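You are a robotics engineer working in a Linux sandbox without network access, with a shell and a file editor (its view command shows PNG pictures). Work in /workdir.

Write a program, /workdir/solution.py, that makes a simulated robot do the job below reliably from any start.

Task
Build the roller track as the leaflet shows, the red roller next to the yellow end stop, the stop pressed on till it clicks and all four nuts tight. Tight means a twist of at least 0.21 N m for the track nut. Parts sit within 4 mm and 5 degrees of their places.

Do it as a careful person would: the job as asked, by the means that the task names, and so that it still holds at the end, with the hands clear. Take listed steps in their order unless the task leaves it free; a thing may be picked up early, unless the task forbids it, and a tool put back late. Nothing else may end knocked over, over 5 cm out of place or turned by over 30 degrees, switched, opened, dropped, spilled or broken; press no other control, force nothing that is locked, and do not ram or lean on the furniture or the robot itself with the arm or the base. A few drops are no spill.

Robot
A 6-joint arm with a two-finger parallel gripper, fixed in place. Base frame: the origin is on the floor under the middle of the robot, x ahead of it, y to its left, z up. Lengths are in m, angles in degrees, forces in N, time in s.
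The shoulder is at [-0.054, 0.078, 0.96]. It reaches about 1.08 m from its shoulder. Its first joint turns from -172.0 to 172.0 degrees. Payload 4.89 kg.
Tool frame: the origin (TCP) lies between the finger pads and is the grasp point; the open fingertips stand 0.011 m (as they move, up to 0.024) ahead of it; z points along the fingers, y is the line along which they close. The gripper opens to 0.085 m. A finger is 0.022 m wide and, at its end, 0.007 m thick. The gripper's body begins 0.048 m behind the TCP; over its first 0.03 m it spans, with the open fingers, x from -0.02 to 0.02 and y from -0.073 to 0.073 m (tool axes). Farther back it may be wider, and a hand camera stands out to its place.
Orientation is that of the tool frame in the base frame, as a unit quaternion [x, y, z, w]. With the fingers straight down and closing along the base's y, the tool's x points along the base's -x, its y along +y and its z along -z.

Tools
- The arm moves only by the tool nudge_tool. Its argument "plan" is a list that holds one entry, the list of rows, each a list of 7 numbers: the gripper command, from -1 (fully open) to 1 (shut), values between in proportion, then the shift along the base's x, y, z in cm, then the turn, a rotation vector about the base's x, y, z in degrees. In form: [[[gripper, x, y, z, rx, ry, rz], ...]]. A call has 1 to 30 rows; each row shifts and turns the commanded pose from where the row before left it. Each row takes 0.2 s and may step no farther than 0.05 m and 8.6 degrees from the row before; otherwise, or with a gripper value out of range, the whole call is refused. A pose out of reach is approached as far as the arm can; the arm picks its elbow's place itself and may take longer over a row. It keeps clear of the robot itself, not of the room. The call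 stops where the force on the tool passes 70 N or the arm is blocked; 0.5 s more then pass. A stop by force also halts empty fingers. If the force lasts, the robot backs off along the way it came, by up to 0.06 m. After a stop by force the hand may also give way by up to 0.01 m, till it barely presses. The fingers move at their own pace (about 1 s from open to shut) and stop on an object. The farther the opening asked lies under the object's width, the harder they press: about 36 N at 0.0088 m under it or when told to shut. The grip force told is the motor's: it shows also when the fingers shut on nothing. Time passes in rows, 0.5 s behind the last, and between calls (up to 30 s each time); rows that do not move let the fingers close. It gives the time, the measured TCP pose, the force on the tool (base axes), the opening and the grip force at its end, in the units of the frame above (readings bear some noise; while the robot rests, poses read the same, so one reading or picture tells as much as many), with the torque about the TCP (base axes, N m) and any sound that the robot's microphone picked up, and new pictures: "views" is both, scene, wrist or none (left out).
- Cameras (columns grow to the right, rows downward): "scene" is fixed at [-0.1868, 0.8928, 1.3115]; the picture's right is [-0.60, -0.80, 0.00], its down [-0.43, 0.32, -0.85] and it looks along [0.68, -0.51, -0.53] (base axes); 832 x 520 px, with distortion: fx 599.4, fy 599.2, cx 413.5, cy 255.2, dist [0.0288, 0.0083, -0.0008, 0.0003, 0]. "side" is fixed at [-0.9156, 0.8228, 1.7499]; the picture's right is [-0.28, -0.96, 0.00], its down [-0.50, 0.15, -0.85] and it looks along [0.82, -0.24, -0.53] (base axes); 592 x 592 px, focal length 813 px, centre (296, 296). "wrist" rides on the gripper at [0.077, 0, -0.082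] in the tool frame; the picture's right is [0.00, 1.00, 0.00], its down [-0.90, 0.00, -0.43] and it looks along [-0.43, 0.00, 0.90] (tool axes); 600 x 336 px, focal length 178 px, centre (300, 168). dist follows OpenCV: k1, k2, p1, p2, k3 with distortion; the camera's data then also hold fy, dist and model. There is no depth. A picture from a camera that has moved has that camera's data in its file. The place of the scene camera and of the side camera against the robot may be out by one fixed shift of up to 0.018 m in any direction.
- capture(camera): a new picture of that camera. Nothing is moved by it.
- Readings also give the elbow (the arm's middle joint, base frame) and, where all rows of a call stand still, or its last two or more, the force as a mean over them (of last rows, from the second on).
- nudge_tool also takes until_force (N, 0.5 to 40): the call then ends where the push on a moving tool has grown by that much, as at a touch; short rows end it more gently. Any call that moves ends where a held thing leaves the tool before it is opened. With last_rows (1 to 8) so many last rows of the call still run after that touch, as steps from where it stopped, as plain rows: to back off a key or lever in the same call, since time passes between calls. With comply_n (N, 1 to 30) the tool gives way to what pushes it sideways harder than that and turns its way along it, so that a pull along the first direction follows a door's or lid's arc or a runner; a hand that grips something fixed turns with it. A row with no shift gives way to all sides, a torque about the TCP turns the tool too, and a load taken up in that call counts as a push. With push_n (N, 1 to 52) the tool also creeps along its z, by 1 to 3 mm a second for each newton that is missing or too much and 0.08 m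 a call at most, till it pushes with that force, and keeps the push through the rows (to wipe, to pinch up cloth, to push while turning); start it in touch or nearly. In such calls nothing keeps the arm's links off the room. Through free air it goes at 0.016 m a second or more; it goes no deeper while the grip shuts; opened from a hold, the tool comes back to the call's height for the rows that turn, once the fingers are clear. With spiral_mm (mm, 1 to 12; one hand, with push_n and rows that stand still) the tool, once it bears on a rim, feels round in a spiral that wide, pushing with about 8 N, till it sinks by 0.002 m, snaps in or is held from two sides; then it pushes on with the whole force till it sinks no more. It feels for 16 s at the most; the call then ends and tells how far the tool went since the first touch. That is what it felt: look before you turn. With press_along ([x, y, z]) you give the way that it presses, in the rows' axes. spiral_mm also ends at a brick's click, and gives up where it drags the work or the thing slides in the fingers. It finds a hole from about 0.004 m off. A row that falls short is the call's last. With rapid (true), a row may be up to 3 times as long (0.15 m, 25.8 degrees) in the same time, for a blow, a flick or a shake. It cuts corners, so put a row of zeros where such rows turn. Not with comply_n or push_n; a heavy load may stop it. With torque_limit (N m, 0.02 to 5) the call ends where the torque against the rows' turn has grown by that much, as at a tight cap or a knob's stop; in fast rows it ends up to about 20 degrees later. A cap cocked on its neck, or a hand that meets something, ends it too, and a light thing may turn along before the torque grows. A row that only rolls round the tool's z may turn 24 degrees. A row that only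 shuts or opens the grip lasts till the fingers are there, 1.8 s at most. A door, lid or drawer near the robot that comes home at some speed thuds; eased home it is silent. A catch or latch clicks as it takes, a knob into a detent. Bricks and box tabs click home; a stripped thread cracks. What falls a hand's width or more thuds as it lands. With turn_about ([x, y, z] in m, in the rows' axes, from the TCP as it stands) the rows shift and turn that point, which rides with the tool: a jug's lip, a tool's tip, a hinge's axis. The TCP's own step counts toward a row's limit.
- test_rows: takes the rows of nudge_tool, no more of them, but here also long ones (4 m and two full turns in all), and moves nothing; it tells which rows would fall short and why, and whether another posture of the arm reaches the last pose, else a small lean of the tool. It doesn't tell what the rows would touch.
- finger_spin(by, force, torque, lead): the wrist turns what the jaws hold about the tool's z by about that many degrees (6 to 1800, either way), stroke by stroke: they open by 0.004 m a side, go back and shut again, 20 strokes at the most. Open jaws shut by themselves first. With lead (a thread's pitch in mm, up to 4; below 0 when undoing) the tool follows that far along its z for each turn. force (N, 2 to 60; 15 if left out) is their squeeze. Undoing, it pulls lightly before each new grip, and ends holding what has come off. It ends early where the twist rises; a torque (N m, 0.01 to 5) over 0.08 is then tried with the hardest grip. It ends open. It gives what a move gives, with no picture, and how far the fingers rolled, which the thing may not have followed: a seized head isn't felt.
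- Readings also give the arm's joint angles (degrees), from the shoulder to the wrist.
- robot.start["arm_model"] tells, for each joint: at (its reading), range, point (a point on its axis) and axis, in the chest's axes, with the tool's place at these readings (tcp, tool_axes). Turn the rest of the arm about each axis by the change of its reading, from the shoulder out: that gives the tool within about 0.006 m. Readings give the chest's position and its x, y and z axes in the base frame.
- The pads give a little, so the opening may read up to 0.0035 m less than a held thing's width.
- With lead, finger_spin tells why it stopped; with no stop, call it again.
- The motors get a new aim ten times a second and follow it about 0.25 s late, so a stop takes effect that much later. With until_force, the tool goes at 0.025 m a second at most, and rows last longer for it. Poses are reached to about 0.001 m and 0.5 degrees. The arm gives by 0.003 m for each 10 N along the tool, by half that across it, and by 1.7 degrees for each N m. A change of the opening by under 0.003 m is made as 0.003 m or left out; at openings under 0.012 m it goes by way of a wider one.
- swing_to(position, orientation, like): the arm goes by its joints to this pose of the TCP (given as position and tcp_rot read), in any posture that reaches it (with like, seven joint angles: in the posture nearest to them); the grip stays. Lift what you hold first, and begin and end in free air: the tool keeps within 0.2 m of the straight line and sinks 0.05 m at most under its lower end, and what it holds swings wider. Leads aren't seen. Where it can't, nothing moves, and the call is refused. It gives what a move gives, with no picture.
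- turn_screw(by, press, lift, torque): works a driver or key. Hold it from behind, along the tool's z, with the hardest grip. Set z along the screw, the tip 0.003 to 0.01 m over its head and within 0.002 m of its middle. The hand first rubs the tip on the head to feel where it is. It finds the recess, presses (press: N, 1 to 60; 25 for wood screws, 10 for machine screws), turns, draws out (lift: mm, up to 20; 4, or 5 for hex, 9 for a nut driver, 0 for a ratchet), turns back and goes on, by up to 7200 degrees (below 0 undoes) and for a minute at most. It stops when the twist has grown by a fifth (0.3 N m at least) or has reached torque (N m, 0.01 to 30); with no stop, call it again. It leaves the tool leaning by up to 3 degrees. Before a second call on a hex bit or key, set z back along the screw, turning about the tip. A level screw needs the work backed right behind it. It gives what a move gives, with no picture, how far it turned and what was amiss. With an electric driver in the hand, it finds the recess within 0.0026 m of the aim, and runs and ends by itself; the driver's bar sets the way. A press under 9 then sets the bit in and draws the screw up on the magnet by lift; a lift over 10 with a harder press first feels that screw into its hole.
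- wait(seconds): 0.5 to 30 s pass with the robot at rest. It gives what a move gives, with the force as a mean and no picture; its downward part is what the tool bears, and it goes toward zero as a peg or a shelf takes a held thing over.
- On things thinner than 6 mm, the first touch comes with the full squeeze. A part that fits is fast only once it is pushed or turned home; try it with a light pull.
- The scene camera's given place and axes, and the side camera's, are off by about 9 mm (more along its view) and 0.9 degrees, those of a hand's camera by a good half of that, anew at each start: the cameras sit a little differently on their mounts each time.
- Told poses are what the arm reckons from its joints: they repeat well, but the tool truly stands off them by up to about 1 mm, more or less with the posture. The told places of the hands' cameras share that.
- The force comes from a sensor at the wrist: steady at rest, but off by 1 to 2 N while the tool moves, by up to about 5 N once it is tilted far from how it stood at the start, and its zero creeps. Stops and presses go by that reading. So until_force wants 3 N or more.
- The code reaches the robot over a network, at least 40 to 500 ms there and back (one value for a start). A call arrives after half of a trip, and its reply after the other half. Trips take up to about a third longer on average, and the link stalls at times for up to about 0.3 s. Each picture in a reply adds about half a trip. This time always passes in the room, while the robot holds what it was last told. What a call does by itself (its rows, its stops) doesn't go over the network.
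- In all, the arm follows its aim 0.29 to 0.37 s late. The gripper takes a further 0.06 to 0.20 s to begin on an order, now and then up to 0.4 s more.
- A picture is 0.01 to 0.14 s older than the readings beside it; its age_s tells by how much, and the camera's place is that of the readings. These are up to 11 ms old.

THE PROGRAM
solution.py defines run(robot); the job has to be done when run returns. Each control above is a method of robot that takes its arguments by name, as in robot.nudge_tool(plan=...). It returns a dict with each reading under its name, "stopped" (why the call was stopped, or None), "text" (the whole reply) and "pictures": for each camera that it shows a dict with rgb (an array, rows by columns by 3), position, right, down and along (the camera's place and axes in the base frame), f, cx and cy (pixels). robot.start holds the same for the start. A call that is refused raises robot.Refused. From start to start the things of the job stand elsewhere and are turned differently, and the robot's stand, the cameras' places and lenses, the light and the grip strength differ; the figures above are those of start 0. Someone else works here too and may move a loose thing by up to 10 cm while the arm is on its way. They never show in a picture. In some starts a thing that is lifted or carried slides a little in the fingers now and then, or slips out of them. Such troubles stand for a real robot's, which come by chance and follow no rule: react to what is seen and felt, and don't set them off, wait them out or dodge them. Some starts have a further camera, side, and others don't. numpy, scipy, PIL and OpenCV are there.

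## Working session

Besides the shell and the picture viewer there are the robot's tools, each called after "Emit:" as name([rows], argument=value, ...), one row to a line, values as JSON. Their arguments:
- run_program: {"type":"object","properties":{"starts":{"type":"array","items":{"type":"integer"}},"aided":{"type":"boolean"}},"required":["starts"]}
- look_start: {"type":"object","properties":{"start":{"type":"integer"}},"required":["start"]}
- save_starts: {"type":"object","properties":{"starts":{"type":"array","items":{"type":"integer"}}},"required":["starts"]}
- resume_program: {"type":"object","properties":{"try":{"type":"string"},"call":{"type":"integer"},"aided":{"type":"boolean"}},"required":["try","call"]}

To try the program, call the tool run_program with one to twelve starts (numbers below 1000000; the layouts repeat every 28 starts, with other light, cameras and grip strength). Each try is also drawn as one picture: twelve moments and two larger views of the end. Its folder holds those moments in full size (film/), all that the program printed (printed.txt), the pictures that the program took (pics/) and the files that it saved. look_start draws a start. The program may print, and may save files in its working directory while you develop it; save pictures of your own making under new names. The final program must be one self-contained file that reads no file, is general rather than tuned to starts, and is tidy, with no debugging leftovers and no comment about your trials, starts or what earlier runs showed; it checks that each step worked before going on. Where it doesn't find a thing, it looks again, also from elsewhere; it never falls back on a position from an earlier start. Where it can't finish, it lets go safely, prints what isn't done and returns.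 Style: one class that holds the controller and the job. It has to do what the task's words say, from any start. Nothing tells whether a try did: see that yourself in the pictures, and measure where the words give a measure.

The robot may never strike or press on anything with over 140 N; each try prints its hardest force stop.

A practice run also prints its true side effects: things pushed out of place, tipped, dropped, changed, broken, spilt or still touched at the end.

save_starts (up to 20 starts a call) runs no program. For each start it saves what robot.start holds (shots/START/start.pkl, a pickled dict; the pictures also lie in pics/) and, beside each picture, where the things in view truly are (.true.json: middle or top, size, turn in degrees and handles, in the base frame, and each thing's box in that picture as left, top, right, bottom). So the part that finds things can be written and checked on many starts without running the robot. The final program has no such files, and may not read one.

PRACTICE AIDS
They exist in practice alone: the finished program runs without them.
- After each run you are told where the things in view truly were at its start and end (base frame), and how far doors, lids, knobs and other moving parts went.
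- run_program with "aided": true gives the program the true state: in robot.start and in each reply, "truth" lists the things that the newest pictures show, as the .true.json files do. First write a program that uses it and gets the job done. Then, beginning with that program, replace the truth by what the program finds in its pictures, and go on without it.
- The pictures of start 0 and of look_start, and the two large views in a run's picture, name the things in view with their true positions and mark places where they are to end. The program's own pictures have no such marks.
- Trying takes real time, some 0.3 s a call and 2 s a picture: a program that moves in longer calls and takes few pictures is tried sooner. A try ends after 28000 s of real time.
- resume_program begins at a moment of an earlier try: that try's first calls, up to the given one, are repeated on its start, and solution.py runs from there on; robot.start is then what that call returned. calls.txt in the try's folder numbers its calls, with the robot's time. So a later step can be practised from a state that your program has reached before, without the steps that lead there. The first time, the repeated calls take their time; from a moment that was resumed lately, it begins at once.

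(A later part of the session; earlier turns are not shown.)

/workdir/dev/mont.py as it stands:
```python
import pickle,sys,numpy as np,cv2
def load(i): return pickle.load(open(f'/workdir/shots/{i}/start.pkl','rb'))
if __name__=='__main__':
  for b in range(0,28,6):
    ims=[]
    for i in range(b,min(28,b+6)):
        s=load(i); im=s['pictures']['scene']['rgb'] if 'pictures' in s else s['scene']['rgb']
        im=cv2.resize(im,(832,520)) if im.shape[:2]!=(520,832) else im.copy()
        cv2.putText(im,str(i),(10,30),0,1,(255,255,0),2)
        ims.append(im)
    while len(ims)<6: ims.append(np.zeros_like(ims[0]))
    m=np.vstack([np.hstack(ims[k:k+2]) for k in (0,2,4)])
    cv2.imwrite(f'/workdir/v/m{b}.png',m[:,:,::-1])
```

View /workdir/v/m0.png

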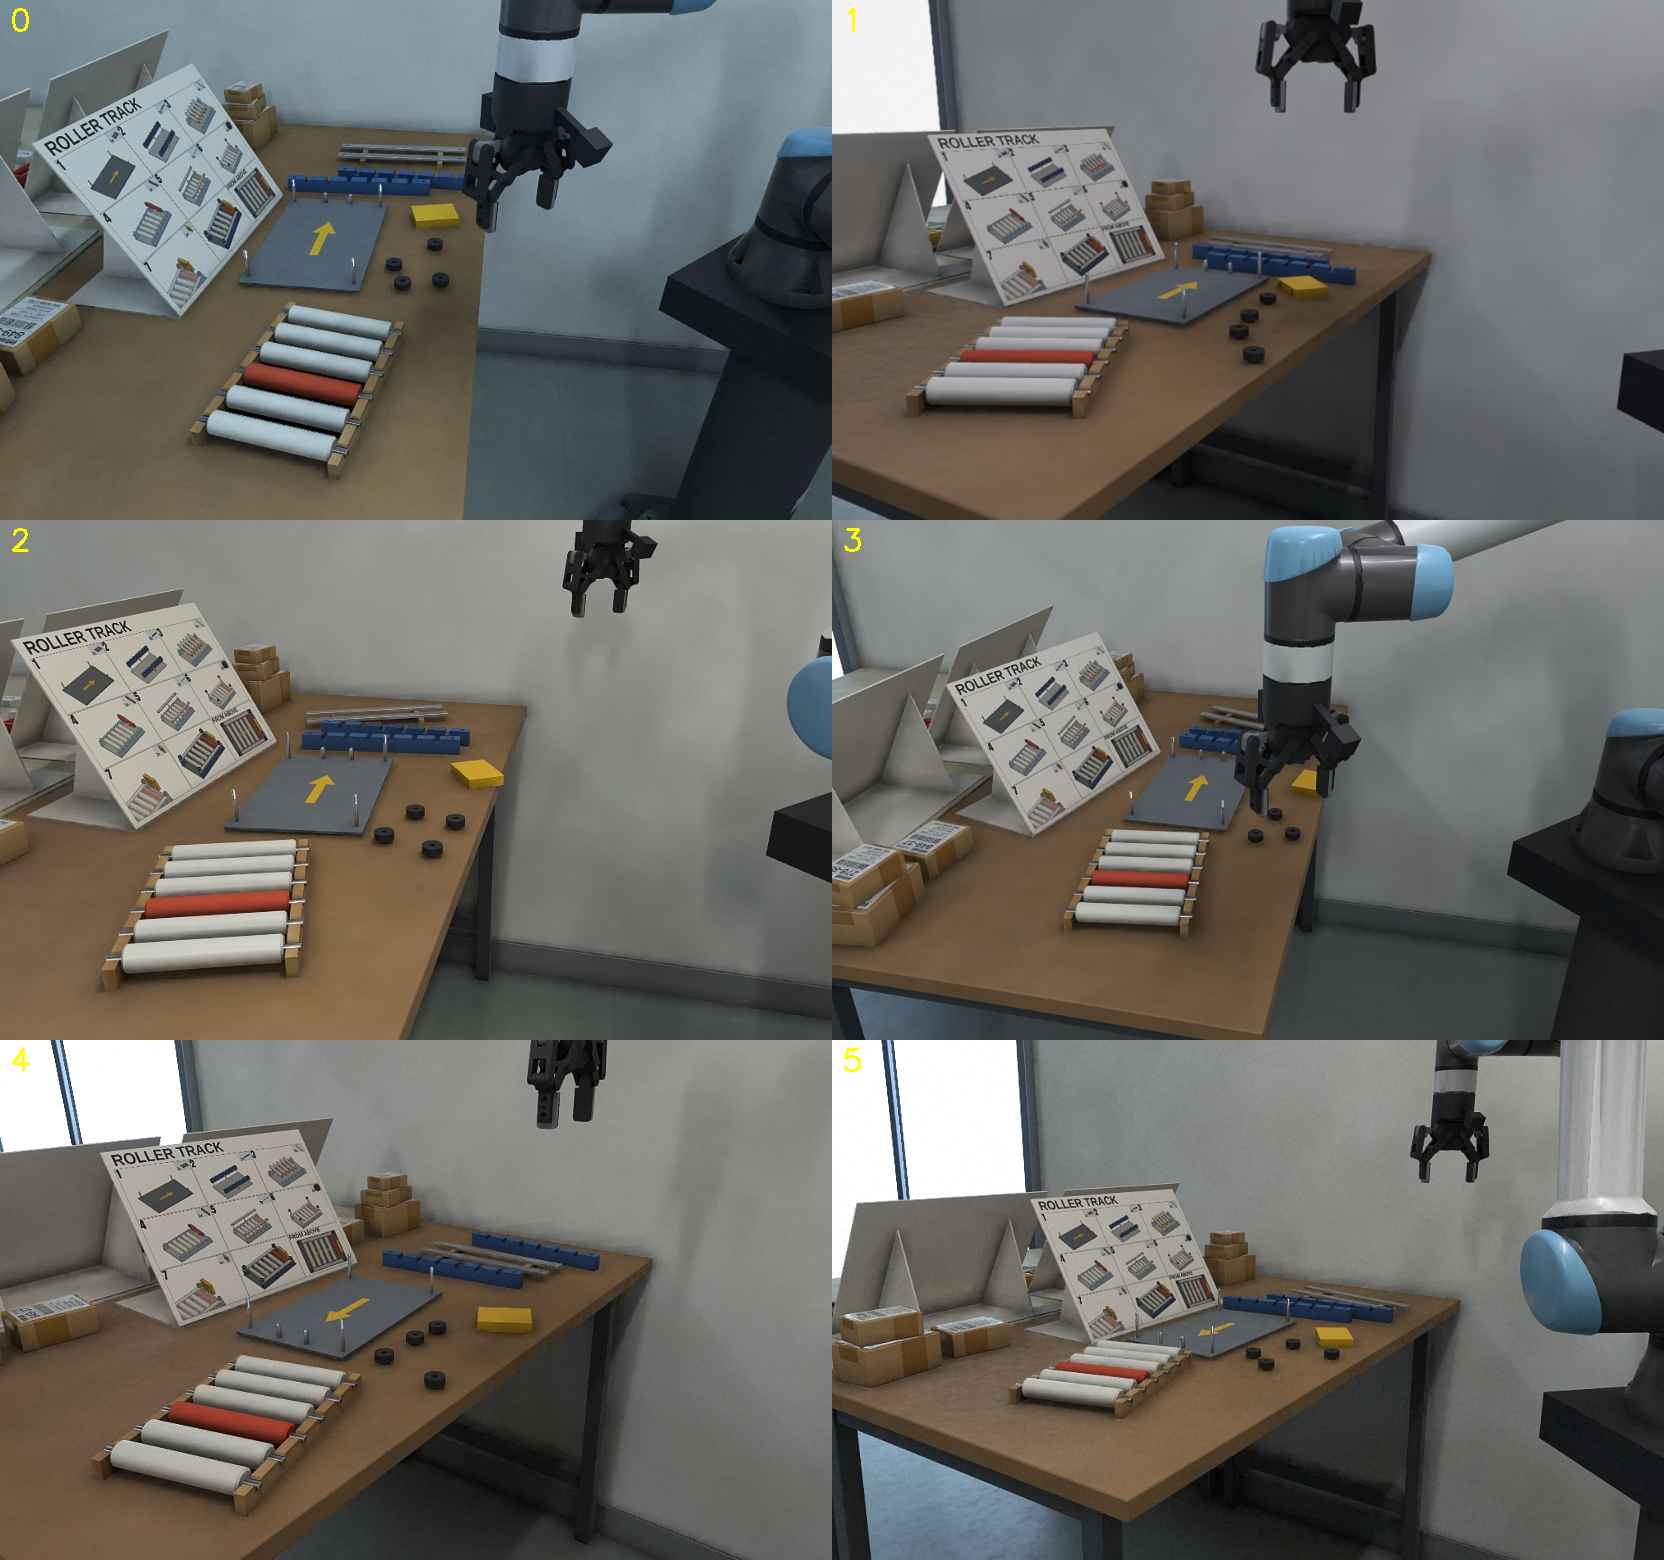

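View /workdir/v/m6.png

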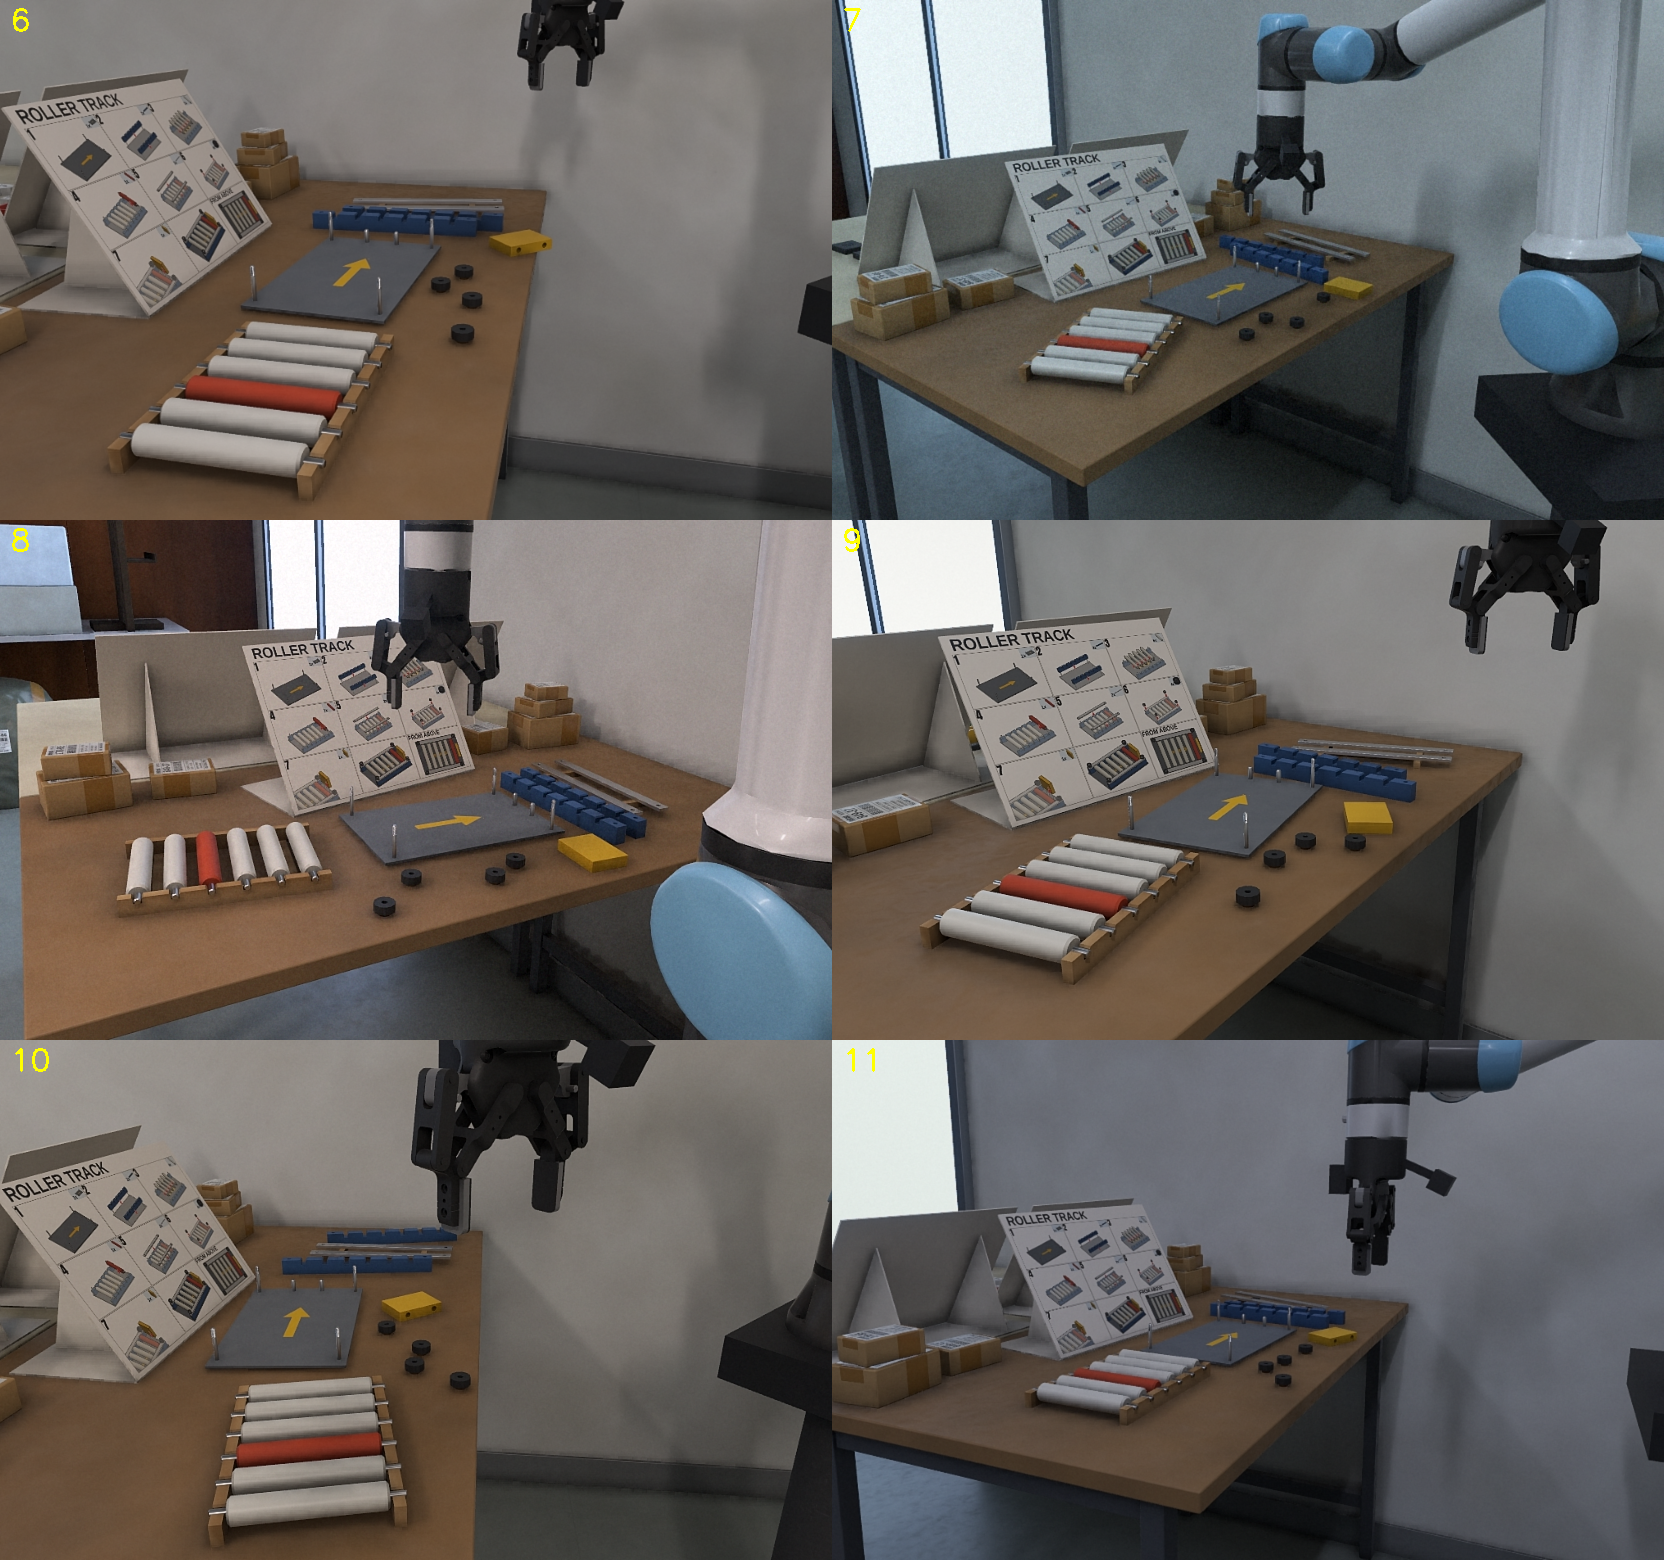

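```bash
cd /workdir; python3 - <<'E'
import pickle,json,numpy as np
for i in range(28):
    T={}
    L=[]
    for c in ('scene','side','wrist'):
        for t in json.load(open(f'shots/{i}/pics/000_{c}.true.json'))['things']:
            k=(t['name'],tuple(t['centre']))
            T[k]=t
    bed=[t for t in T.values() if t['name']=='track bed'][0]
    print(i,len(T),'bed',bed['centre'],bed['size'],bed['yaw'],'r=%.3f'%np.hypot(bed['centre'][0]-.06,bed['centre'][1]),'az %.0f'%np.degrees(np.arctan2(bed['centre'][1],bed['centre'][0]-.06)))
    s=''
    for t in sorted(T.values(),key=lambda t:t['name']):
        if t['name'] in('track bed','track roller'):continue
        s+=' %s(%.2f,%.2f|%d r%.2f)'%(t['name'].split()[-1],t['centre'][0],t['centre'][1],t['yaw'],np.hypot(t['centre'][0]-.06,t['centre'][1]))
    print('   ',s)
    print('   ',set((t['name'],tuple(t['size']),tuple(t['foot_top_z'])) for t in T.values()) if i<4 else '', sum(t['name']=='track roller' for t in T.values()))
E
```

```text
0 16 bed [0.651, 0.454, 0.769] [0.31, 0.2, 0.058] -44.0 r=0.745 az 38
     roller(0.33,0.67|-53 r0.72) stop(0.59,0.23|152 r0.58) bar(0.86,0.12|49 r0.81) bar(0.90,0.09|49 r0.84) rail(0.79,0.28|49 r0.78) rail(0.75,0.18|45 r0.72) nut(0.44,0.42|-175 r0.57) nut(0.41,0.37|21 r0.51) nut(0.51,0.30|-45 r0.54) nut(0.50,0.40|-24 r0.59)
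    {('side rail', (0.3, 0.02, 0.03), (0.74, 0.77)), ('end stop', (0.018, 0.084, 0.062), (0.74, 0.758)), ('brake roller', (0.028, 0.028, 0.188), (0.746, 0.774)), ('keeper bar', (0.3, 0.02, 0.006), (0.752, 0.758)), ('track bed', (0.31, 0.2, 0.058), (0.74, 0.798)), ('track nut', (0.028, 0.028, 0.016), (0.74, 0.756)), ('track roller', (0.028, 0.028, 0.188), (0.746, 0.774))} 5
1 16 bed [0.728, 0.504, 0.769] [0.31, 0.2, 0.058] -42.0 r=0.837 az 37
     roller(0.41,0.75|-17 r0.82) stop(0.69,0.29|-87 r0.69) bar(1.00,0.28|45 r0.98) bar(1.04,0.24|45 r1.01) rail(0.81,0.30|48 r0.81) rail(0.90,0.31|45 r0.89) nut(0.48,0.47|-27 r0.63) nut(0.39,0.48|-28 r0.58) nut(0.55,0.43|-29 r0.65) nut(0.63,0.38|120 r0.69)
    {('side rail', (0.3, 0.02, 0.03), (0.74, 0.77)), ('end stop', (0.018, 0.084, 0.062), (0.74, 0.758)), ('brake roller', (0.028, 0.028, 0.188), (0.746, 0.774)), ('keeper bar', (0.3, 0.02, 0.006), (0.752, 0.758)), ('track bed', (0.31, 0.2, 0.058), (0.74, 0.798)), ('track nut', (0.028, 0.028, 0.016), (0.74, 0.756)), ('track roller', (0.028, 0.028, 0.188), (0.746, 0.774))} 5
2 16 bed [0.665, 0.551, 0.769] [0.31, 0.2, 0.058] -37.0 r=0.818 az 42
     roller(0.37,0.80|-25 r0.85) stop(0.58,0.30|86 r0.60) bar(0.96,0.29|69 r0.94) bar(1.01,0.27|69 r0.98) rail(0.80,0.37|52 r0.82) rail(0.84,0.31|46 r0.84) nut(0.45,0.55|-44 r0.67) nut(0.38,0.51|156 r0.61) nut(0.50,0.47|-84 r0.64) nut(0.44,0.44|82 r0.58)
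    {('side rail', (0.3, 0.02, 0.03), (0.74, 0.77)), ('end stop', (0.018, 0.084, 0.062), (0.74, 0.758)), ('brake roller', (0.028, 0.028, 0.188), (0.746, 0.774)), ('keeper bar', (0.3, 0.02, 0.006), (0.752, 0.758)), ('track bed', (0.31, 0.2, 0.058), (0.74, 0.798)), ('track nut', (0.028, 0.028, 0.016), (0.74, 0.756)), ('track roller', (0.028, 0.028, 0.188), (0.746, 0.774))} 5
3 16 bed [0.701, 0.423, 0.769] [0.31, 0.2, 0.058] -44.0 r=0.768 az 33
     roller(0.44,0.67|-36 r0.77) stop(0.59,0.21|35 r0.57) bar(0.92,0.14|27 r0.87) bar(0.94,0.09|27 r0.89) rail(0.81,0.24|39 r0.79) rail(0.85,0.19|46 r0.81) nut(0.47,0.43|-90 r0.59) nut(0.44,0.37|-19 r0.53) nut(0.60,0.33|146 r0.63) nut(0.52,0.35|-120 r0.58)
    {('side rail', (0.3, 0.02, 0.03), (0.74, 0.77)), ('end stop', (0.018, 0.084, 0.062), (0.74, 0.758)), ('brake roller', (0.028, 0.028, 0.188), (0.746, 0.774)), ('keeper bar', (0.3, 0.02, 0.006), (0.752, 0.758)), ('track bed', (0.31, 0.2, 0.058), (0.74, 0.798)), ('track nut', (0.028, 0.028, 0.016), (0.74, 0.756)), ('track roller', (0.028, 0.028, 0.188), (0.746, 0.774))} 5
4 16 bed [0.944, -0.029, 0.769] [0.31, 0.2, 0.058] 98.0 r=0.884 az -2
     roller(0.79,0.33|-73 r0.80) stop(0.71,-0.14|120 r0.66) bar(0.90,-0.38|0 r0.92) bar(0.90,-0.43|0 r0.94) rail(0.92,-0.30|6 r0.91) rail(0.85,-0.50|-4 r0.94) nut(0.68,0.09|-68 r0.62) nut(0.78,0.08|110 r0.72) nut(0.78,0.00|-177 r0.72) nut(0.78,-0.05|161 r0.72)
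     5
5 16 bed [0.734, 0.467, 0.769] [0.31, 0.2, 0.058] 135.0 r=0.820 az 35
     roller(0.45,0.69|-29 r0.80) stop(0.63,0.25|-101 r0.62) bar(0.92,0.14|32 r0.87) bar(0.95,0.09|32 r0.90) rail(0.86,0.29|54 r0.85) rail(0.85,0.20|48 r0.82) nut(0.49,0.42|127 r0.60) nut(0.56,0.43|134 r0.66) nut(0.53,0.29|-19 r0.55) nut(0.60,0.34|-118 r0.64)
     5
6 16 bed [0.622, 0.503, 0.769] [0.31, 0.2, 0.058] -48.0 r=0.754 az 42
     roller(0.33,0.75|-45 r0.80) stop(0.59,0.21|-39 r0.57) bar(0.84,0.23|55 r0.81) bar(0.89,0.20|55 r0.85) rail(0.79,0.33|47 r0.80) rail(0.79,0.27|45 r0.78) nut(0.36,0.49|-175 r0.58) nut(0.53,0.37|-82 r0.59) nut(0.43,0.42|85 r0.56) nut(0.50,0.42|130 r0.61)
     5
7 16 bed [0.692, 0.426, 0.769] [0.31, 0.2, 0.058] -45.0 r=0.762 az 34
     roller(0.40,0.66|-20 r0.74) stop(0.68,0.17|134 r0.64) bar(0.98,0.19|34 r0.94) bar(1.02,0.15|34 r0.97) rail(0.85,0.29|-144 r0.85) rail(0.94,0.29|45 r0.93) nut(0.45,0.42|-91 r0.57) nut(0.53,0.37|113 r0.60) nut(0.50,0.32|20 r0.54) nut(0.63,0.24|51 r0.61)
     5
8 16 bed [0.596, 0.46, 0.769] [0.31, 0.2, 0.058] -48.0 r=0.706 az 41
     roller(0.32,0.73|-55 r0.78) stop(0.55,0.23|130 r0.54) bar(0.83,0.27|42 r0.82) bar(0.87,0.23|42 r0.84) rail(0.72,0.30|46 r0.73) rail(0.76,0.27|46 r0.75) nut(0.38,0.46|-17 r0.56) nut(0.30,0.47|160 r0.53) nut(0.43,0.35|-143 r0.51) nut(0.48,0.34|-18 r0.54)
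     5
9 16 bed [0.721, 0.431, 0.769] [0.31, 0.2, 0.058] -33.0 r=0.789 az 33
     roller(0.44,0.66|-32 r0.76) stop(0.63,0.24|-103 r0.62) bar(0.94,0.13|62 r0.89) bar(0.99,0.11|62 r0.93) rail(0.81,0.24|45 r0.79) rail(0.89,0.23|42 r0.86) nut(0.42,0.45|112 r0.58) nut(0.51,0.40|-29 r0.61) nut(0.56,0.35|-129 r0.61) nut(0.55,0.29|-71 r0.56)
     5
10 16 bed [0.684, 0.5, 0.769] [0.31, 0.2, 0.058] -39.0 r=0.800 az 39
     roller(0.34,0.67|-31 r0.73) stop(0.61,0.31|-7 r0.63) bar(0.87,0.19|45 r0.83) bar(0.91,0.15|45 r0.86) rail(0.84,0.27|53 r0.83) rail(0.96,0.09|-121 r0.90) nut(0.43,0.45|-26 r0.59) nut(0.36,0.43|-157 r0.52) nut(0.47,0.41|69 r0.58) nut(0.56,0.40|-108 r0.64)
     5
11 16 bed [0.901, -0.15, 0.769] [0.31, 0.2, 0.058] -93.0 r=0.854 az -10
     roller(0.91,0.22|-90 r0.88) stop(0.70,-0.26|-25 r0.69) bar(0.95,-0.50|-18 r1.02) bar(0.93,-0.56|-18 r1.04) rail(0.89,-0.37|-4 r0.91) rail(0.87,-0.42|1 r0.91) nut(0.73,-0.05|-75 r0.67) nut(0.69,0.06|42 r0.63) nut(0.74,0.00|-46 r0.68) nut(0.72,-0.14|-118 r0.67)
     5
12 16 bed [0.686, 0.573, 0.769] [0.31, 0.2, 0.058] -39.0 r=0.849 az 42
     roller(0.43,0.84|-51 r0.92) stop(0.60,0.33|-107 r0.63) bar(0.92,0.32|38 r0.92) bar(0.96,0.27|38 r0.94) rail(0.76,0.34|38 r0.78) rail(0.82,0.31|46 r0.82) nut(0.41,0.52|-78 r0.63) nut(0.46,0.56|109 r0.69) nut(0.48,0.45|-60 r0.62) nut(0.52,0.49|-146 r0.67)
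     5
13 16 bed [0.63, 0.58, 0.769] [0.31, 0.2, 0.058] 138.0 r=0.813 az 45
     roller(0.38,0.87|-62 r0.93) stop(0.57,0.34|35 r0.62) bar(0.81,0.27|55 r0.80) bar(0.86,0.24|55 r0.83) rail(0.77,0.41|-135 r0.82) rail(0.79,0.34|46 r0.81) nut(0.31,0.59|-136 r0.64) nut(0.51,0.44|-119 r0.63) nut(0.42,0.48|63 r0.60) nut(0.49,0.39|62 r0.58)
     5
14 16 bed [0.719, 0.504, 0.769] [0.31, 0.2, 0.058] -51.0 r=0.830 az 37
     roller(0.45,0.74|-59 r0.84) stop(0.61,0.32|-67 r0.64) bar(0.97,0.25|37 r0.94) bar(1.00,0.21|37 r0.96) rail(0.86,0.35|48 r0.87) rail(0.88,0.28|44 r0.87) nut(0.57,0.42|112 r0.66) nut(0.53,0.48|-51 r0.67) nut(0.43,0.45|100 r0.58) nut(0.50,0.40|-172 r0.60)
     5
15 16 bed [0.64, 0.461, 0.769] [0.31, 0.2, 0.058] 138.0 r=0.741 az 38
     roller(0.36,0.77|-45 r0.83) stop(0.58,0.20|-90 r0.55) bar(0.85,0.20|63 r0.82) bar(0.90,0.18|63 r0.86) rail(0.91,0.03|39 r0.85) rail(0.74,0.23|45 r0.72) nut(0.36,0.49|-130 r0.58) nut(0.32,0.45|110 r0.52) nut(0.41,0.43|-10 r0.56) nut(0.54,0.29|115 r0.56)
     5
16 16 bed [0.644, 0.496, 0.769] [0.31, 0.2, 0.058] -47.0 r=0.766 az 40
     roller(0.40,0.76|-76 r0.83) stop(0.56,0.35|51 r0.61) bar(0.88,0.25|46 r0.86) bar(0.92,0.21|46 r0.89) rail(0.73,0.31|46 r0.74) rail(0.77,0.24|43 r0.75) nut(0.35,0.49|-65 r0.57) nut(0.42,0.48|-127 r0.60) nut(0.48,0.41|-151 r0.59) nut(0.47,0.34|-129 r0.53)
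     5
17 16 bed [0.931, -0.092, 0.769] [0.31, 0.2, 0.058] -82.0 r=0.876 az -6
     roller(0.80,0.29|-61 r0.79) stop(0.70,-0.24|150 r0.68) bar(0.91,-0.47|-12 r0.97) bar(0.89,-0.53|-12 r0.99) rail(0.87,-0.31|-3 r0.87) rail(0.86,-0.36|-1 r0.88) nut(0.73,0.07|-96 r0.67) nut(0.75,0.01|-80 r0.69) nut(0.74,-0.06|13 r0.68) nut(0.71,-0.13|-81 r0.66)
     5
18 16 bed [0.909, -0.083, 0.769] [0.31, 0.2, 0.058] -88.0 r=0.853 az -6
     roller(0.90,0.29|-82 r0.89) stop(0.69,-0.27|-8 r0.68) bar(0.90,-0.43|2 r0.94) bar(0.90,-0.49|2 r0.97) rail(0.89,-0.28|-1 r0.88) rail(0.91,-0.34|3 r0.92) nut(0.74,0.02|-67 r0.69) nut(0.69,0.11|-119 r0.64) nut(0.73,-0.10|84 r0.68) nut(0.75,-0.04|21 r0.69)
     5
19 16 bed [0.751, 0.403, 0.769] [0.31, 0.2, 0.058] -47.0 r=0.800 az 30
     roller(0.51,0.66|-57 r0.80) stop(0.69,0.16|128 r0.65) bar(1.02,0.14|58 r0.97) bar(1.07,0.12|58 r1.01) rail(0.83,0.17|44 r0.79) rail(0.88,0.16|43 r0.84) nut(0.51,0.43|-49 r0.63) nut(0.54,0.32|69 r0.57) nut(0.59,0.23|-42 r0.58) nut(0.67,0.27|-72 r0.67)
     5
20 16 bed [0.923, -0.216, 0.769] [0.31, 0.2, 0.058] 92.0 r=0.890 az -14
     roller(0.93,0.17|-124 r0.88) stop(0.77,-0.29|2 r0.77) bar(0.87,-0.54|-8 r0.98) bar(0.86,-0.60|-8 r1.00) rail(0.85,-0.41|-3 r0.89) rail(0.82,-0.47|2 r0.90) nut(0.76,-0.06|-68 r0.70) nut(0.69,0.03|-171 r0.64) nut(0.72,-0.11|-176 r0.67) nut(0.72,-0.21|-15 r0.69)
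     5
21 16 bed [0.899, -0.136, 0.769] [0.31, 0.2, 0.058] -86.0 r=0.850 az -9
     roller(0.95,0.23|-83 r0.92) stop(0.69,-0.28|107 r0.69) bar(0.86,-0.49|-11 r0.94) bar(0.85,-0.54|-11 r0.96) rail(0.85,-0.36|1 r0.87) rail(0.87,-0.41|-3 r0.91) nut(0.78,0.10|15 r0.73) nut(0.71,0.08|-100 r0.66) nut(0.72,-0.03|-62 r0.66) nut(0.69,-0.17|-165 r0.65)
     5
22 16 bed [0.635, 0.569, 0.769] [0.31, 0.2, 0.058] -46.0 r=0.809 az 45
     roller(0.31,0.80|-45 r0.84) stop(0.58,0.38|-136 r0.64) bar(0.87,0.36|48 r0.89) bar(0.92,0.33|48 r0.92) rail(0.70,0.37|43 r0.74) rail(0.79,0.35|45 r0.81) nut(0.33,0.57|170 r0.63) nut(0.39,0.52|-177 r0.62) nut(0.51,0.48|-37 r0.66) nut(0.45,0.44|-91 r0.59)
     5
23 16 bed [0.653, 0.569, 0.769] [0.31, 0.2, 0.058] -44.0 r=0.822 az 44
     roller(0.38,0.87|-60 r0.92) stop(0.61,0.37|42 r0.66) bar(0.85,0.27|52 r0.83) bar(0.89,0.24|52 r0.86) rail(0.75,0.40|44 r0.80) rail(0.86,0.42|48 r0.90) nut(0.35,0.61|153 r0.68) nut(0.42,0.53|-92 r0.65) nut(0.47,0.50|150 r0.65) nut(0.48,0.44|-129 r0.61)
     5
24 16 bed [0.612, 0.532, 0.769] [0.31, 0.2, 0.058] -45.0 r=0.767 az 44
     roller(0.28,0.76|-30 r0.79) stop(0.56,0.29|89 r0.57) bar(0.87,0.28|36 r0.85) bar(0.90,0.24|36 r0.87) rail(0.74,0.39|44 r0.78) rail(0.74,0.30|43 r0.74) nut(0.46,0.48|-38 r0.62) nut(0.42,0.52|-33 r0.63) nut(0.51,0.43|37 r0.63) nut(0.43,0.42|54 r0.56)
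     5
25 16 bed [0.929, -0.077, 0.769] [0.31, 0.2, 0.058] -93.0 r=0.872 az -5
     roller(0.87,0.28|-100 r0.85) stop(0.70,-0.19|-61 r0.67) bar(0.90,-0.46|-4 r0.96) bar(0.90,-0.52|-4 r0.98) rail(0.89,-0.31|4 r0.89) rail(0.92,-0.37|-4 r0.94) nut(0.77,0.03|-103 r0.71) nut(0.70,0.06|-117 r0.65) nut(0.74,-0.08|104 r0.68) nut(0.71,-0.02|-112 r0.65)
     5
26 16 bed [0.575, -0.476, 0.769] [0.31, 0.2, 0.058] -134.0 r=0.701 az -43
     roller(0.84,-0.24|-146 r0.82) stop(0.38,-0.47|-39 r0.57) bar(0.29,-0.71|-42 r0.74) bar(0.25,-0.75|-42 r0.77) rail(0.39,-0.60|-45 r0.69) rail(0.46,-0.77|-48 r0.87) nut(0.60,-0.23|174 r0.59) nut(0.51,-0.29|-127 r0.54) nut(0.38,-0.36|66 r0.48) nut(0.33,-0.42|-1 r0.50)
     5
27 16 bed [0.922, -0.085, 0.769] [0.31, 0.2, 0.058] -87.0 r=0.866 az -6
     roller(0.79,0.27|-65 r0.78) stop(0.72,-0.19|-89 r0.69) bar(0.95,-0.39|7 r0.97) bar(0.95,-0.44|7 r1.00) rail(0.89,-0.29|3 r0.88) rail(0.85,-0.59|8 r0.99) nut(0.68,0.06|21 r0.62) nut(0.74,0.01|-34 r0.68) nut(0.75,-0.06|-32 r0.70) nut(0.68,-0.09|100 r0.63)
     5
```

```bash
cd /workdir; python3 - <<'E'
import sys; sys.path.insert(0,'dev')
from mont import *
im=load(9)['pictures']['scene']['rgb'][85:315,95:395]
cv2.imwrite('v/a.png',cv2.resize(im,None,fx=4,fy=4,interpolation=cv2.INTER_CUBIC)[:,:,::-1])
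s=load(0)['pictures']['scene']
def ray(u,v):
    return s['along']+s['right']*(u-s['cx'])/s['f']+s['down']*(v-s['cy'])/s['f']
for u,v in [(180,316),(283,212),(65,308),(478,300),(463,519),(490,135),(275,122)]:
    r=ray(u,v); print(s['position']+r*(0.74-s['position'][2])/r[2])
E
```

```text
[0.61384603 0.74172531 0.74      ]
[0.82747716 0.46122158 0.74      ]
[0.74234672 0.87922241 0.74      ]
[0.36919273 0.34676238 0.74      ]
[0.09053808 0.61957242 0.74      ]
[ 0.89102726 -0.1666691   0.74      ]
[1.3199924  0.24053722 0.74      ]
```

View /workdir/v/a.png

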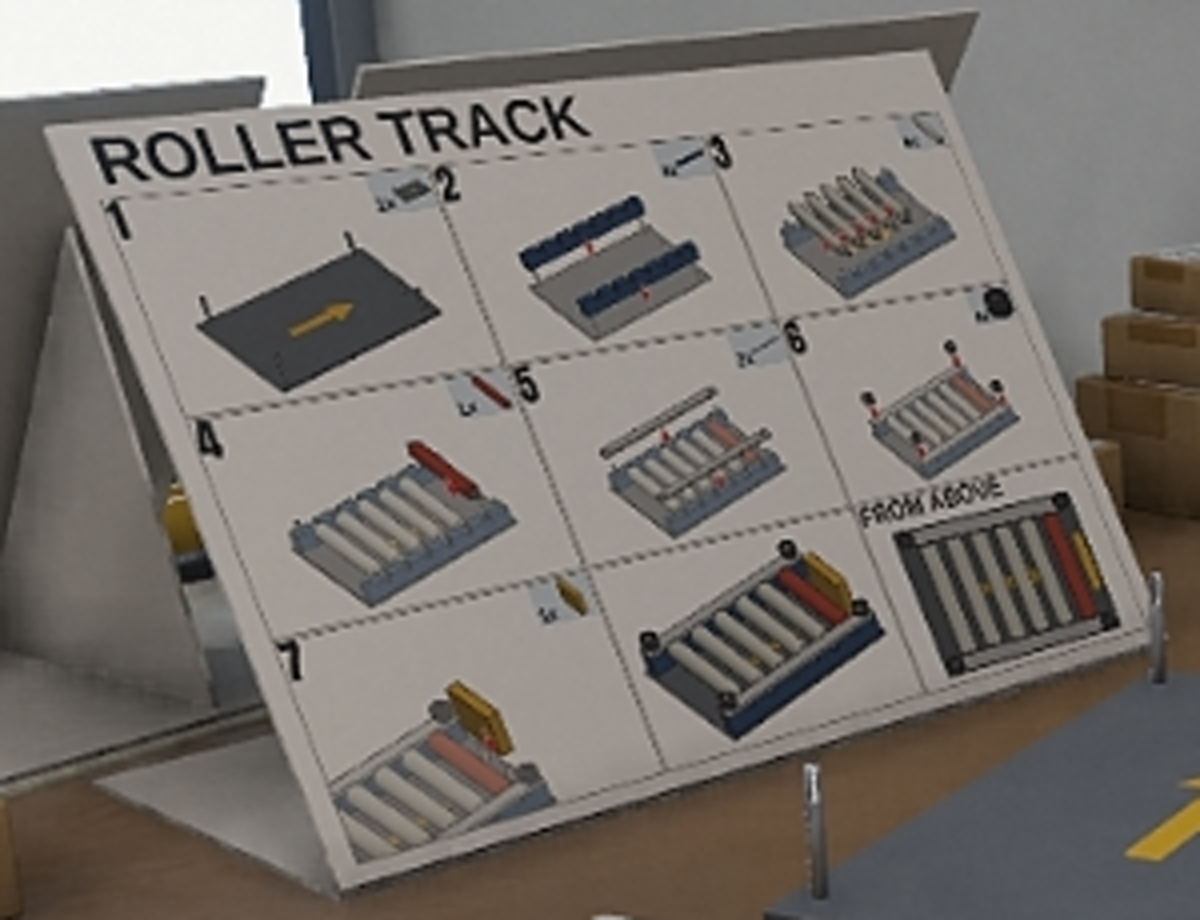

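```bash
cd /workdir; cat > dev/xbase.py <<'E'
import numpy as np, pickle, time
from scipy.spatial.transform import Rotation as Rot
def Rz(a): return Rot.from_euler('z',a,degrees=True).as_matrix()
def Ry(a): return Rot.from_euler('y',a,degrees=True).as_matrix()
def Rx(a): return Rot.from_euler('x',a,degrees=True).as_matrix()
R0=np.diag([-1.,1,-1])
def down(h,pitch=0,roll=0): return Rz(h)@Ry(pitch)@Rx(roll)@R0
def u(a): return np.array([np.cos(np.radians(a)),np.sin(np.radians(a)),0])
class X:
    def __init__(s,robot):
        s.r=robot; s.last=robot.start; s.g=-1; s.n=0
    @property
    def p(s): return np.array(s.last['position'])
    @property
    def R(s): return Rot.from_quat(s.last['tcp_rot']).as_matrix()
    def show(s,tag=''):
        r=s.last
        print(tag,'t',r['time'],'p',r['position'],'q',r['tcp_rot'],'F',r['wrist_force'],'T',r['ft_torque'],'w',r['width'],r['grasp_force'],'stop',r['stopped'],flush=True)
    def nudge(s,rows,**k):
        s.last=s.r.nudge_tool(plan=[[[float(x) for x in r] for r in rows]],**k); return s.last
    def move(s,p,R=None,step=0.04,astep=8,hold=2,**k):
        p=np.array(p,float); R=s.R if R is None else R
        while True:
            d=p-s.p; w=Rot.from_matrix(R@s.R.T).as_rotvec(degrees=True)
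            n=int(max(1,np.ceil(np.linalg.norm(d)/step),np.ceil(np.linalg.norm(w)/astep)))
            row=[s.g,*(d/n*100),*(w/n)]
            if n+hold<=30:
                return s.nudge([row]*n+[[s.g,0,0,0,0,0,0]]*hold,**k)
            s.nudge([row]*min(n,30),**{a:b for a,b in k.items() if a!='views'})
            if s.last['stopped']: return s.last
    def grip(s,w,n=2,**k):
        s.g=float(np.clip(1-2*w/0.085,-1,1)); return s.nudge([[s.g,0,0,0,0,0,0]]*n,**k)
    def cam_at(s,target,dist,h,tilt=0,**k):
        """camera axis tilted `tilt` from the vertical toward heading h"""
        R=down(h,25.5-tilt)
        al=R@np.array([-0.43,0,0.9028]); c=np.array(target)-al*dist
        s.move(c-R@np.array([0.077,0,-0.082]),R,views='wrist',**k); s.show('cam')
    def truth(s,name): return [t for t in s.r.start['truth'] if t['name']==name]
E
cat dev/xbase.py > solution.py; cat >> solution.py <<'E'
def run(robot):
    x=X(robot)
    print(robot.start['truth'])
    bed=x.truth('track bed')[0]; c=np.array(bed['centre']); c[2]=0.745; y=bed['yaw']
    x.move([0.55,0.40,1.05],down(45),views='wrist'); x.show(); print(x.last['text'])
    x.move([0.60,0.42,0.95],down(45),views='wrist'); x.show()
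    # leaflet
    x.cam_at([0.78,0.65,0.84],0.27,38,50)
    x.move([0.60,0.42,0.95],down(45)); x.show()
    x.cam_at(c,0.22,45,10)
    x.cam_at(c+u(y)*0.13,0.19,45,25.5)
    x.cam_at(c-u(y)*0.13,0.19,45,25.5)
    x.move([0.60,0.42,0.95],down(45)); x.show()
    for t in x.truth('side rail')+x.truth('keeper bar')[:1]:
        x.cam_at(t['centre'],0.17,t['yaw']-90,15)
    t=x.truth('side rail')[1]
    x.cam_at(np.array(t['centre'])-u(t['yaw'])*0.13,0.135,t['yaw'],25.5)
    t=x.truth('keeper bar')[1]
    x.cam_at(np.array(t['centre'])-u(t['yaw'])*0.13,0.135,t['yaw'],25.5)
    x.move([0.60,0.30,0.95],down(0)); x.show()
    t=x.truth('end stop')[0]
    x.cam_at(t['centre'],0.15,t['yaw']-180,25.5)
    x.cam_at(t['centre'],0.19,t['yaw']-180,55)
    x.cam_at(t['centre'],0.19,t['yaw'],35)
    x.move([0.50,0.40,0.95],down(45)); x.show()
    t=x.truth('track nut')[0]
    x.cam_at(t['centre'],0.135,45,25.5)
    x.move([0.40,0.60,0.95],down(45)); x.show()
    t=x.truth('brake roller')[0]
    x.cam_at(t['centre'],0.2,t['yaw']+90,15)
    x.cam_at(np.array(t['centre'])-u(t['yaw']+90)*.08,0.16,t['yaw']+90,45)
    x.cam_at(t['centre'],0.17,t['yaw'],15)
    print(x.last['text']); print(x.last['truth'])
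E
```

```text
(no output)
```

Emit:
run_program(starts=[0], aided=true)

```text
start 0: the program ran to its end; ended at 60 s after 23 calls; force stops 0; side effects: none; picture: runs/003_start0/film.png
truly, at the start (base frame, m): track bed middle [0.651, 0.454, 0.769], turned -44.0 degrees; side rail middle [0.785, 0.285, 0.755], turned 49.0 degrees; keeper bar middle [0.857, 0.122, 0.755], turned 49.0 degrees; side rail middle [0.753, 0.184, 0.755], turned 45.0 degrees; keeper bar middle [0.899, 0.085, 0.755], turned 49.0 degrees; track roller middle [0.351, 0.632, 0.76], turned -53.0 degrees; track roller middle [0.377, 0.598, 0.76], turned -53.0 degrees; track roller middle [0.404, 0.564, 0.76], turned -53.0 degrees; track roller middle [0.273, 0.734, 0.76], turned -53.0 degrees; track roller middle [0.299, 0.7, 0.76], turned -53.0 degrees; brake roller middle [0.325, 0.666, 0.76], turned -53.0 degrees; track nut middle [0.442, 0.422, 0.748], turned -175.0 degrees; track nut middle [0.413, 0.367, 0.748], turned 21.0 degrees; track nut middle [0.507, 0.302, 0.748], turned -45.0 degrees; track nut middle [0.496, 0.401, 0.748], turned -24.0 degrees; end stop middle [0.594, 0.234, 0.749], turned 152.0 degrees
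truly, at the end (base frame, m): track bed middle [0.651, 0.454, 0.769], turned -44.0 degrees; side rail middle [0.785, 0.285, 0.755], turned 49.0 degrees; keeper bar middle [0.857, 0.122, 0.755], turned 49.0 degrees; side rail middle [0.753, 0.184, 0.755], turned 45.0 degrees; keeper bar middle [0.899, 0.085, 0.755], turned 49.0 degrees; track roller middle [0.351, 0.632, 0.76], turned -53.0 degrees; track roller middle [0.377, 0.598, 0.76], turned -53.0 degrees; track roller middle [0.404, 0.564, 0.76], turned -53.0 degrees; track roller middle [0.273, 0.734, 0.76], turned -53.0 degrees; track roller middle [0.299, 0.7, 0.76], turned -53.0 degrees; brake roller middle [0.325, 0.666, 0.76], turned -53.0 degrees; track nut middle [0.442, 0.422, 0.748], turned -175.0 degrees; track nut middle [0.413, 0.367, 0.748], turned 21.0 degrees; track nut middle [0.507, 0.302, 0.748], turned -45.0 degrees; track nut middle [0.496, 0.401, 0.748], turned -24.0 degrees; end stop middle [0.594, 0.234, 0.749], turned 152.0 degrees
 [52.6, 37.8, 0.0, 88.8, 129.3, 79.8, 105.8]
elbow: [0.2122, 0.211, 1.2959]
joints allow a turn about the tool's z of: [70.0, -280.0]
chest position: [0.0003, -0.0001, 0.9599]
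chest axes: [[1.0, 0.0, 0.0], [0.0, 1.0, 0.0], [0.0, 0.0, 1.0]]
[{'name': 'track bed', 'centre': [0.651, 0.454, 0.769], 'size': [0.31, 0.2, 0.058], 'yaw': -44.0, 'tilt': 0, 'foot_top_z': [0.74, 0.798]}, {'name': 'side rail', 'centre': [0.785, 0.285, 0.755], 'size': [0.3, 0.02, 0.03], 'yaw': 49.0, 'tilt': 0, 'foot_top_z': [0.74, 0.77]}, {'name': 'keeper bar', 'centre': [0.857, 0.122, 0.755], 'size': [0.3, 0.02, 0.006], 'yaw': 49.0, 'tilt': 0, 'foot_top_z': [0.752, 0.758]}, {'name': 'side rail', 'centre': [0.753, 0.184, 0.755], 'size': [0.3, 0.02, 0.03], 'yaw': 45.0, 'tilt': 0, 'foot_top_z': [0.74, 0.77]}, {'name': 'keeper bar', 'centre': [0.899, 0.085, 0.755], 'size': [0.3, 0.02, 0.006], 'yaw': 49.0, 'tilt': 0, 'foot_top_z': [0.752, 0.758]}, {'name': 'track roller', 'centre': [0.351, 0.632, 0.76], 'size': [0.028, 0.028, 0.188], 'yaw': -53.0, 'tilt': 90, 'foot_top_z': [0.746, 0.774]}, {'name': 'track roller', 'centre': [0.377, 0.598, 0.76], 'size': [0.028, 0.028, 0.188], 'yaw': -53.0, 'tilt': 90, 'foot_top_z': [0.746, 0.774]}, {'name': 'track roller', 'centre': [0.404, 0.564, 0.76], 'size': [0.028, 0.028, 0.188], 'yaw': -53.0, 'tilt': 90, 'foot_top_z': [0.746, 0.774]}, {'name': 'track roller', 'centre': [0.273, 0.734, 0.76], 'size': [0.028, 0.028, 0.188], 'yaw': -53.0, 'tilt': 90, 'foot_top_z': [0.746, 0.774]}, {'name': 'track roller', 'centre': [0.299, 0.7, 0.76], 'size': [0.028, 0.028, 0.188], 'yaw': -53.0, 'tilt': 90, 'foot_top_z': [0.746, 0.774]}, {'name': 'brake roller', 'centre': [0.325, 0.666, 0.76], 'size': [0.028, 0.028, 0.188], 'yaw': -53.0, 'tilt': 90, 'foot_top_z': [0.746, 0.774]}, {'name': 'track nut', 'centre': [0.442, 0.422, 0.748], 'size': [0.028, 0.028, 0.016], 'yaw': -175.0, 'tilt': 0, 'foot_top_z': [0.74, 0.756]}, {'name': 'track nut', 'centre': [0.413,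 0.367, 0.748], 'size': [0.028, 0.028, 0.016], 'yaw': 21.0, 'tilt': 0, 'foot_top_z': [0.74, 0.756]}, {'name': 'track nut', 'centre': [0.507, 0.302, 0.748], 'size': [0.028, 0.028, 0.016], 'yaw': -45.0, 'tilt': 0, 'foot_top_z': [0.74, 0.756]}, {'name': 'track nut', 'centre': [0.496, 0.401, 0.748], 'size': [0.028, 0.028, 0.016], 'yaw': -24.0, 'tilt': 0, 'foot_top_z': [0.74, 0.756]}, {'name': 'end stop', 'centre': [0.594, 0.234, 0.749], 'size': [0.018, 0.084, 0.062], 'yaw': 152.0, 'tilt': 90, 'foot_top_z': [0.74, 0.758]}]
```

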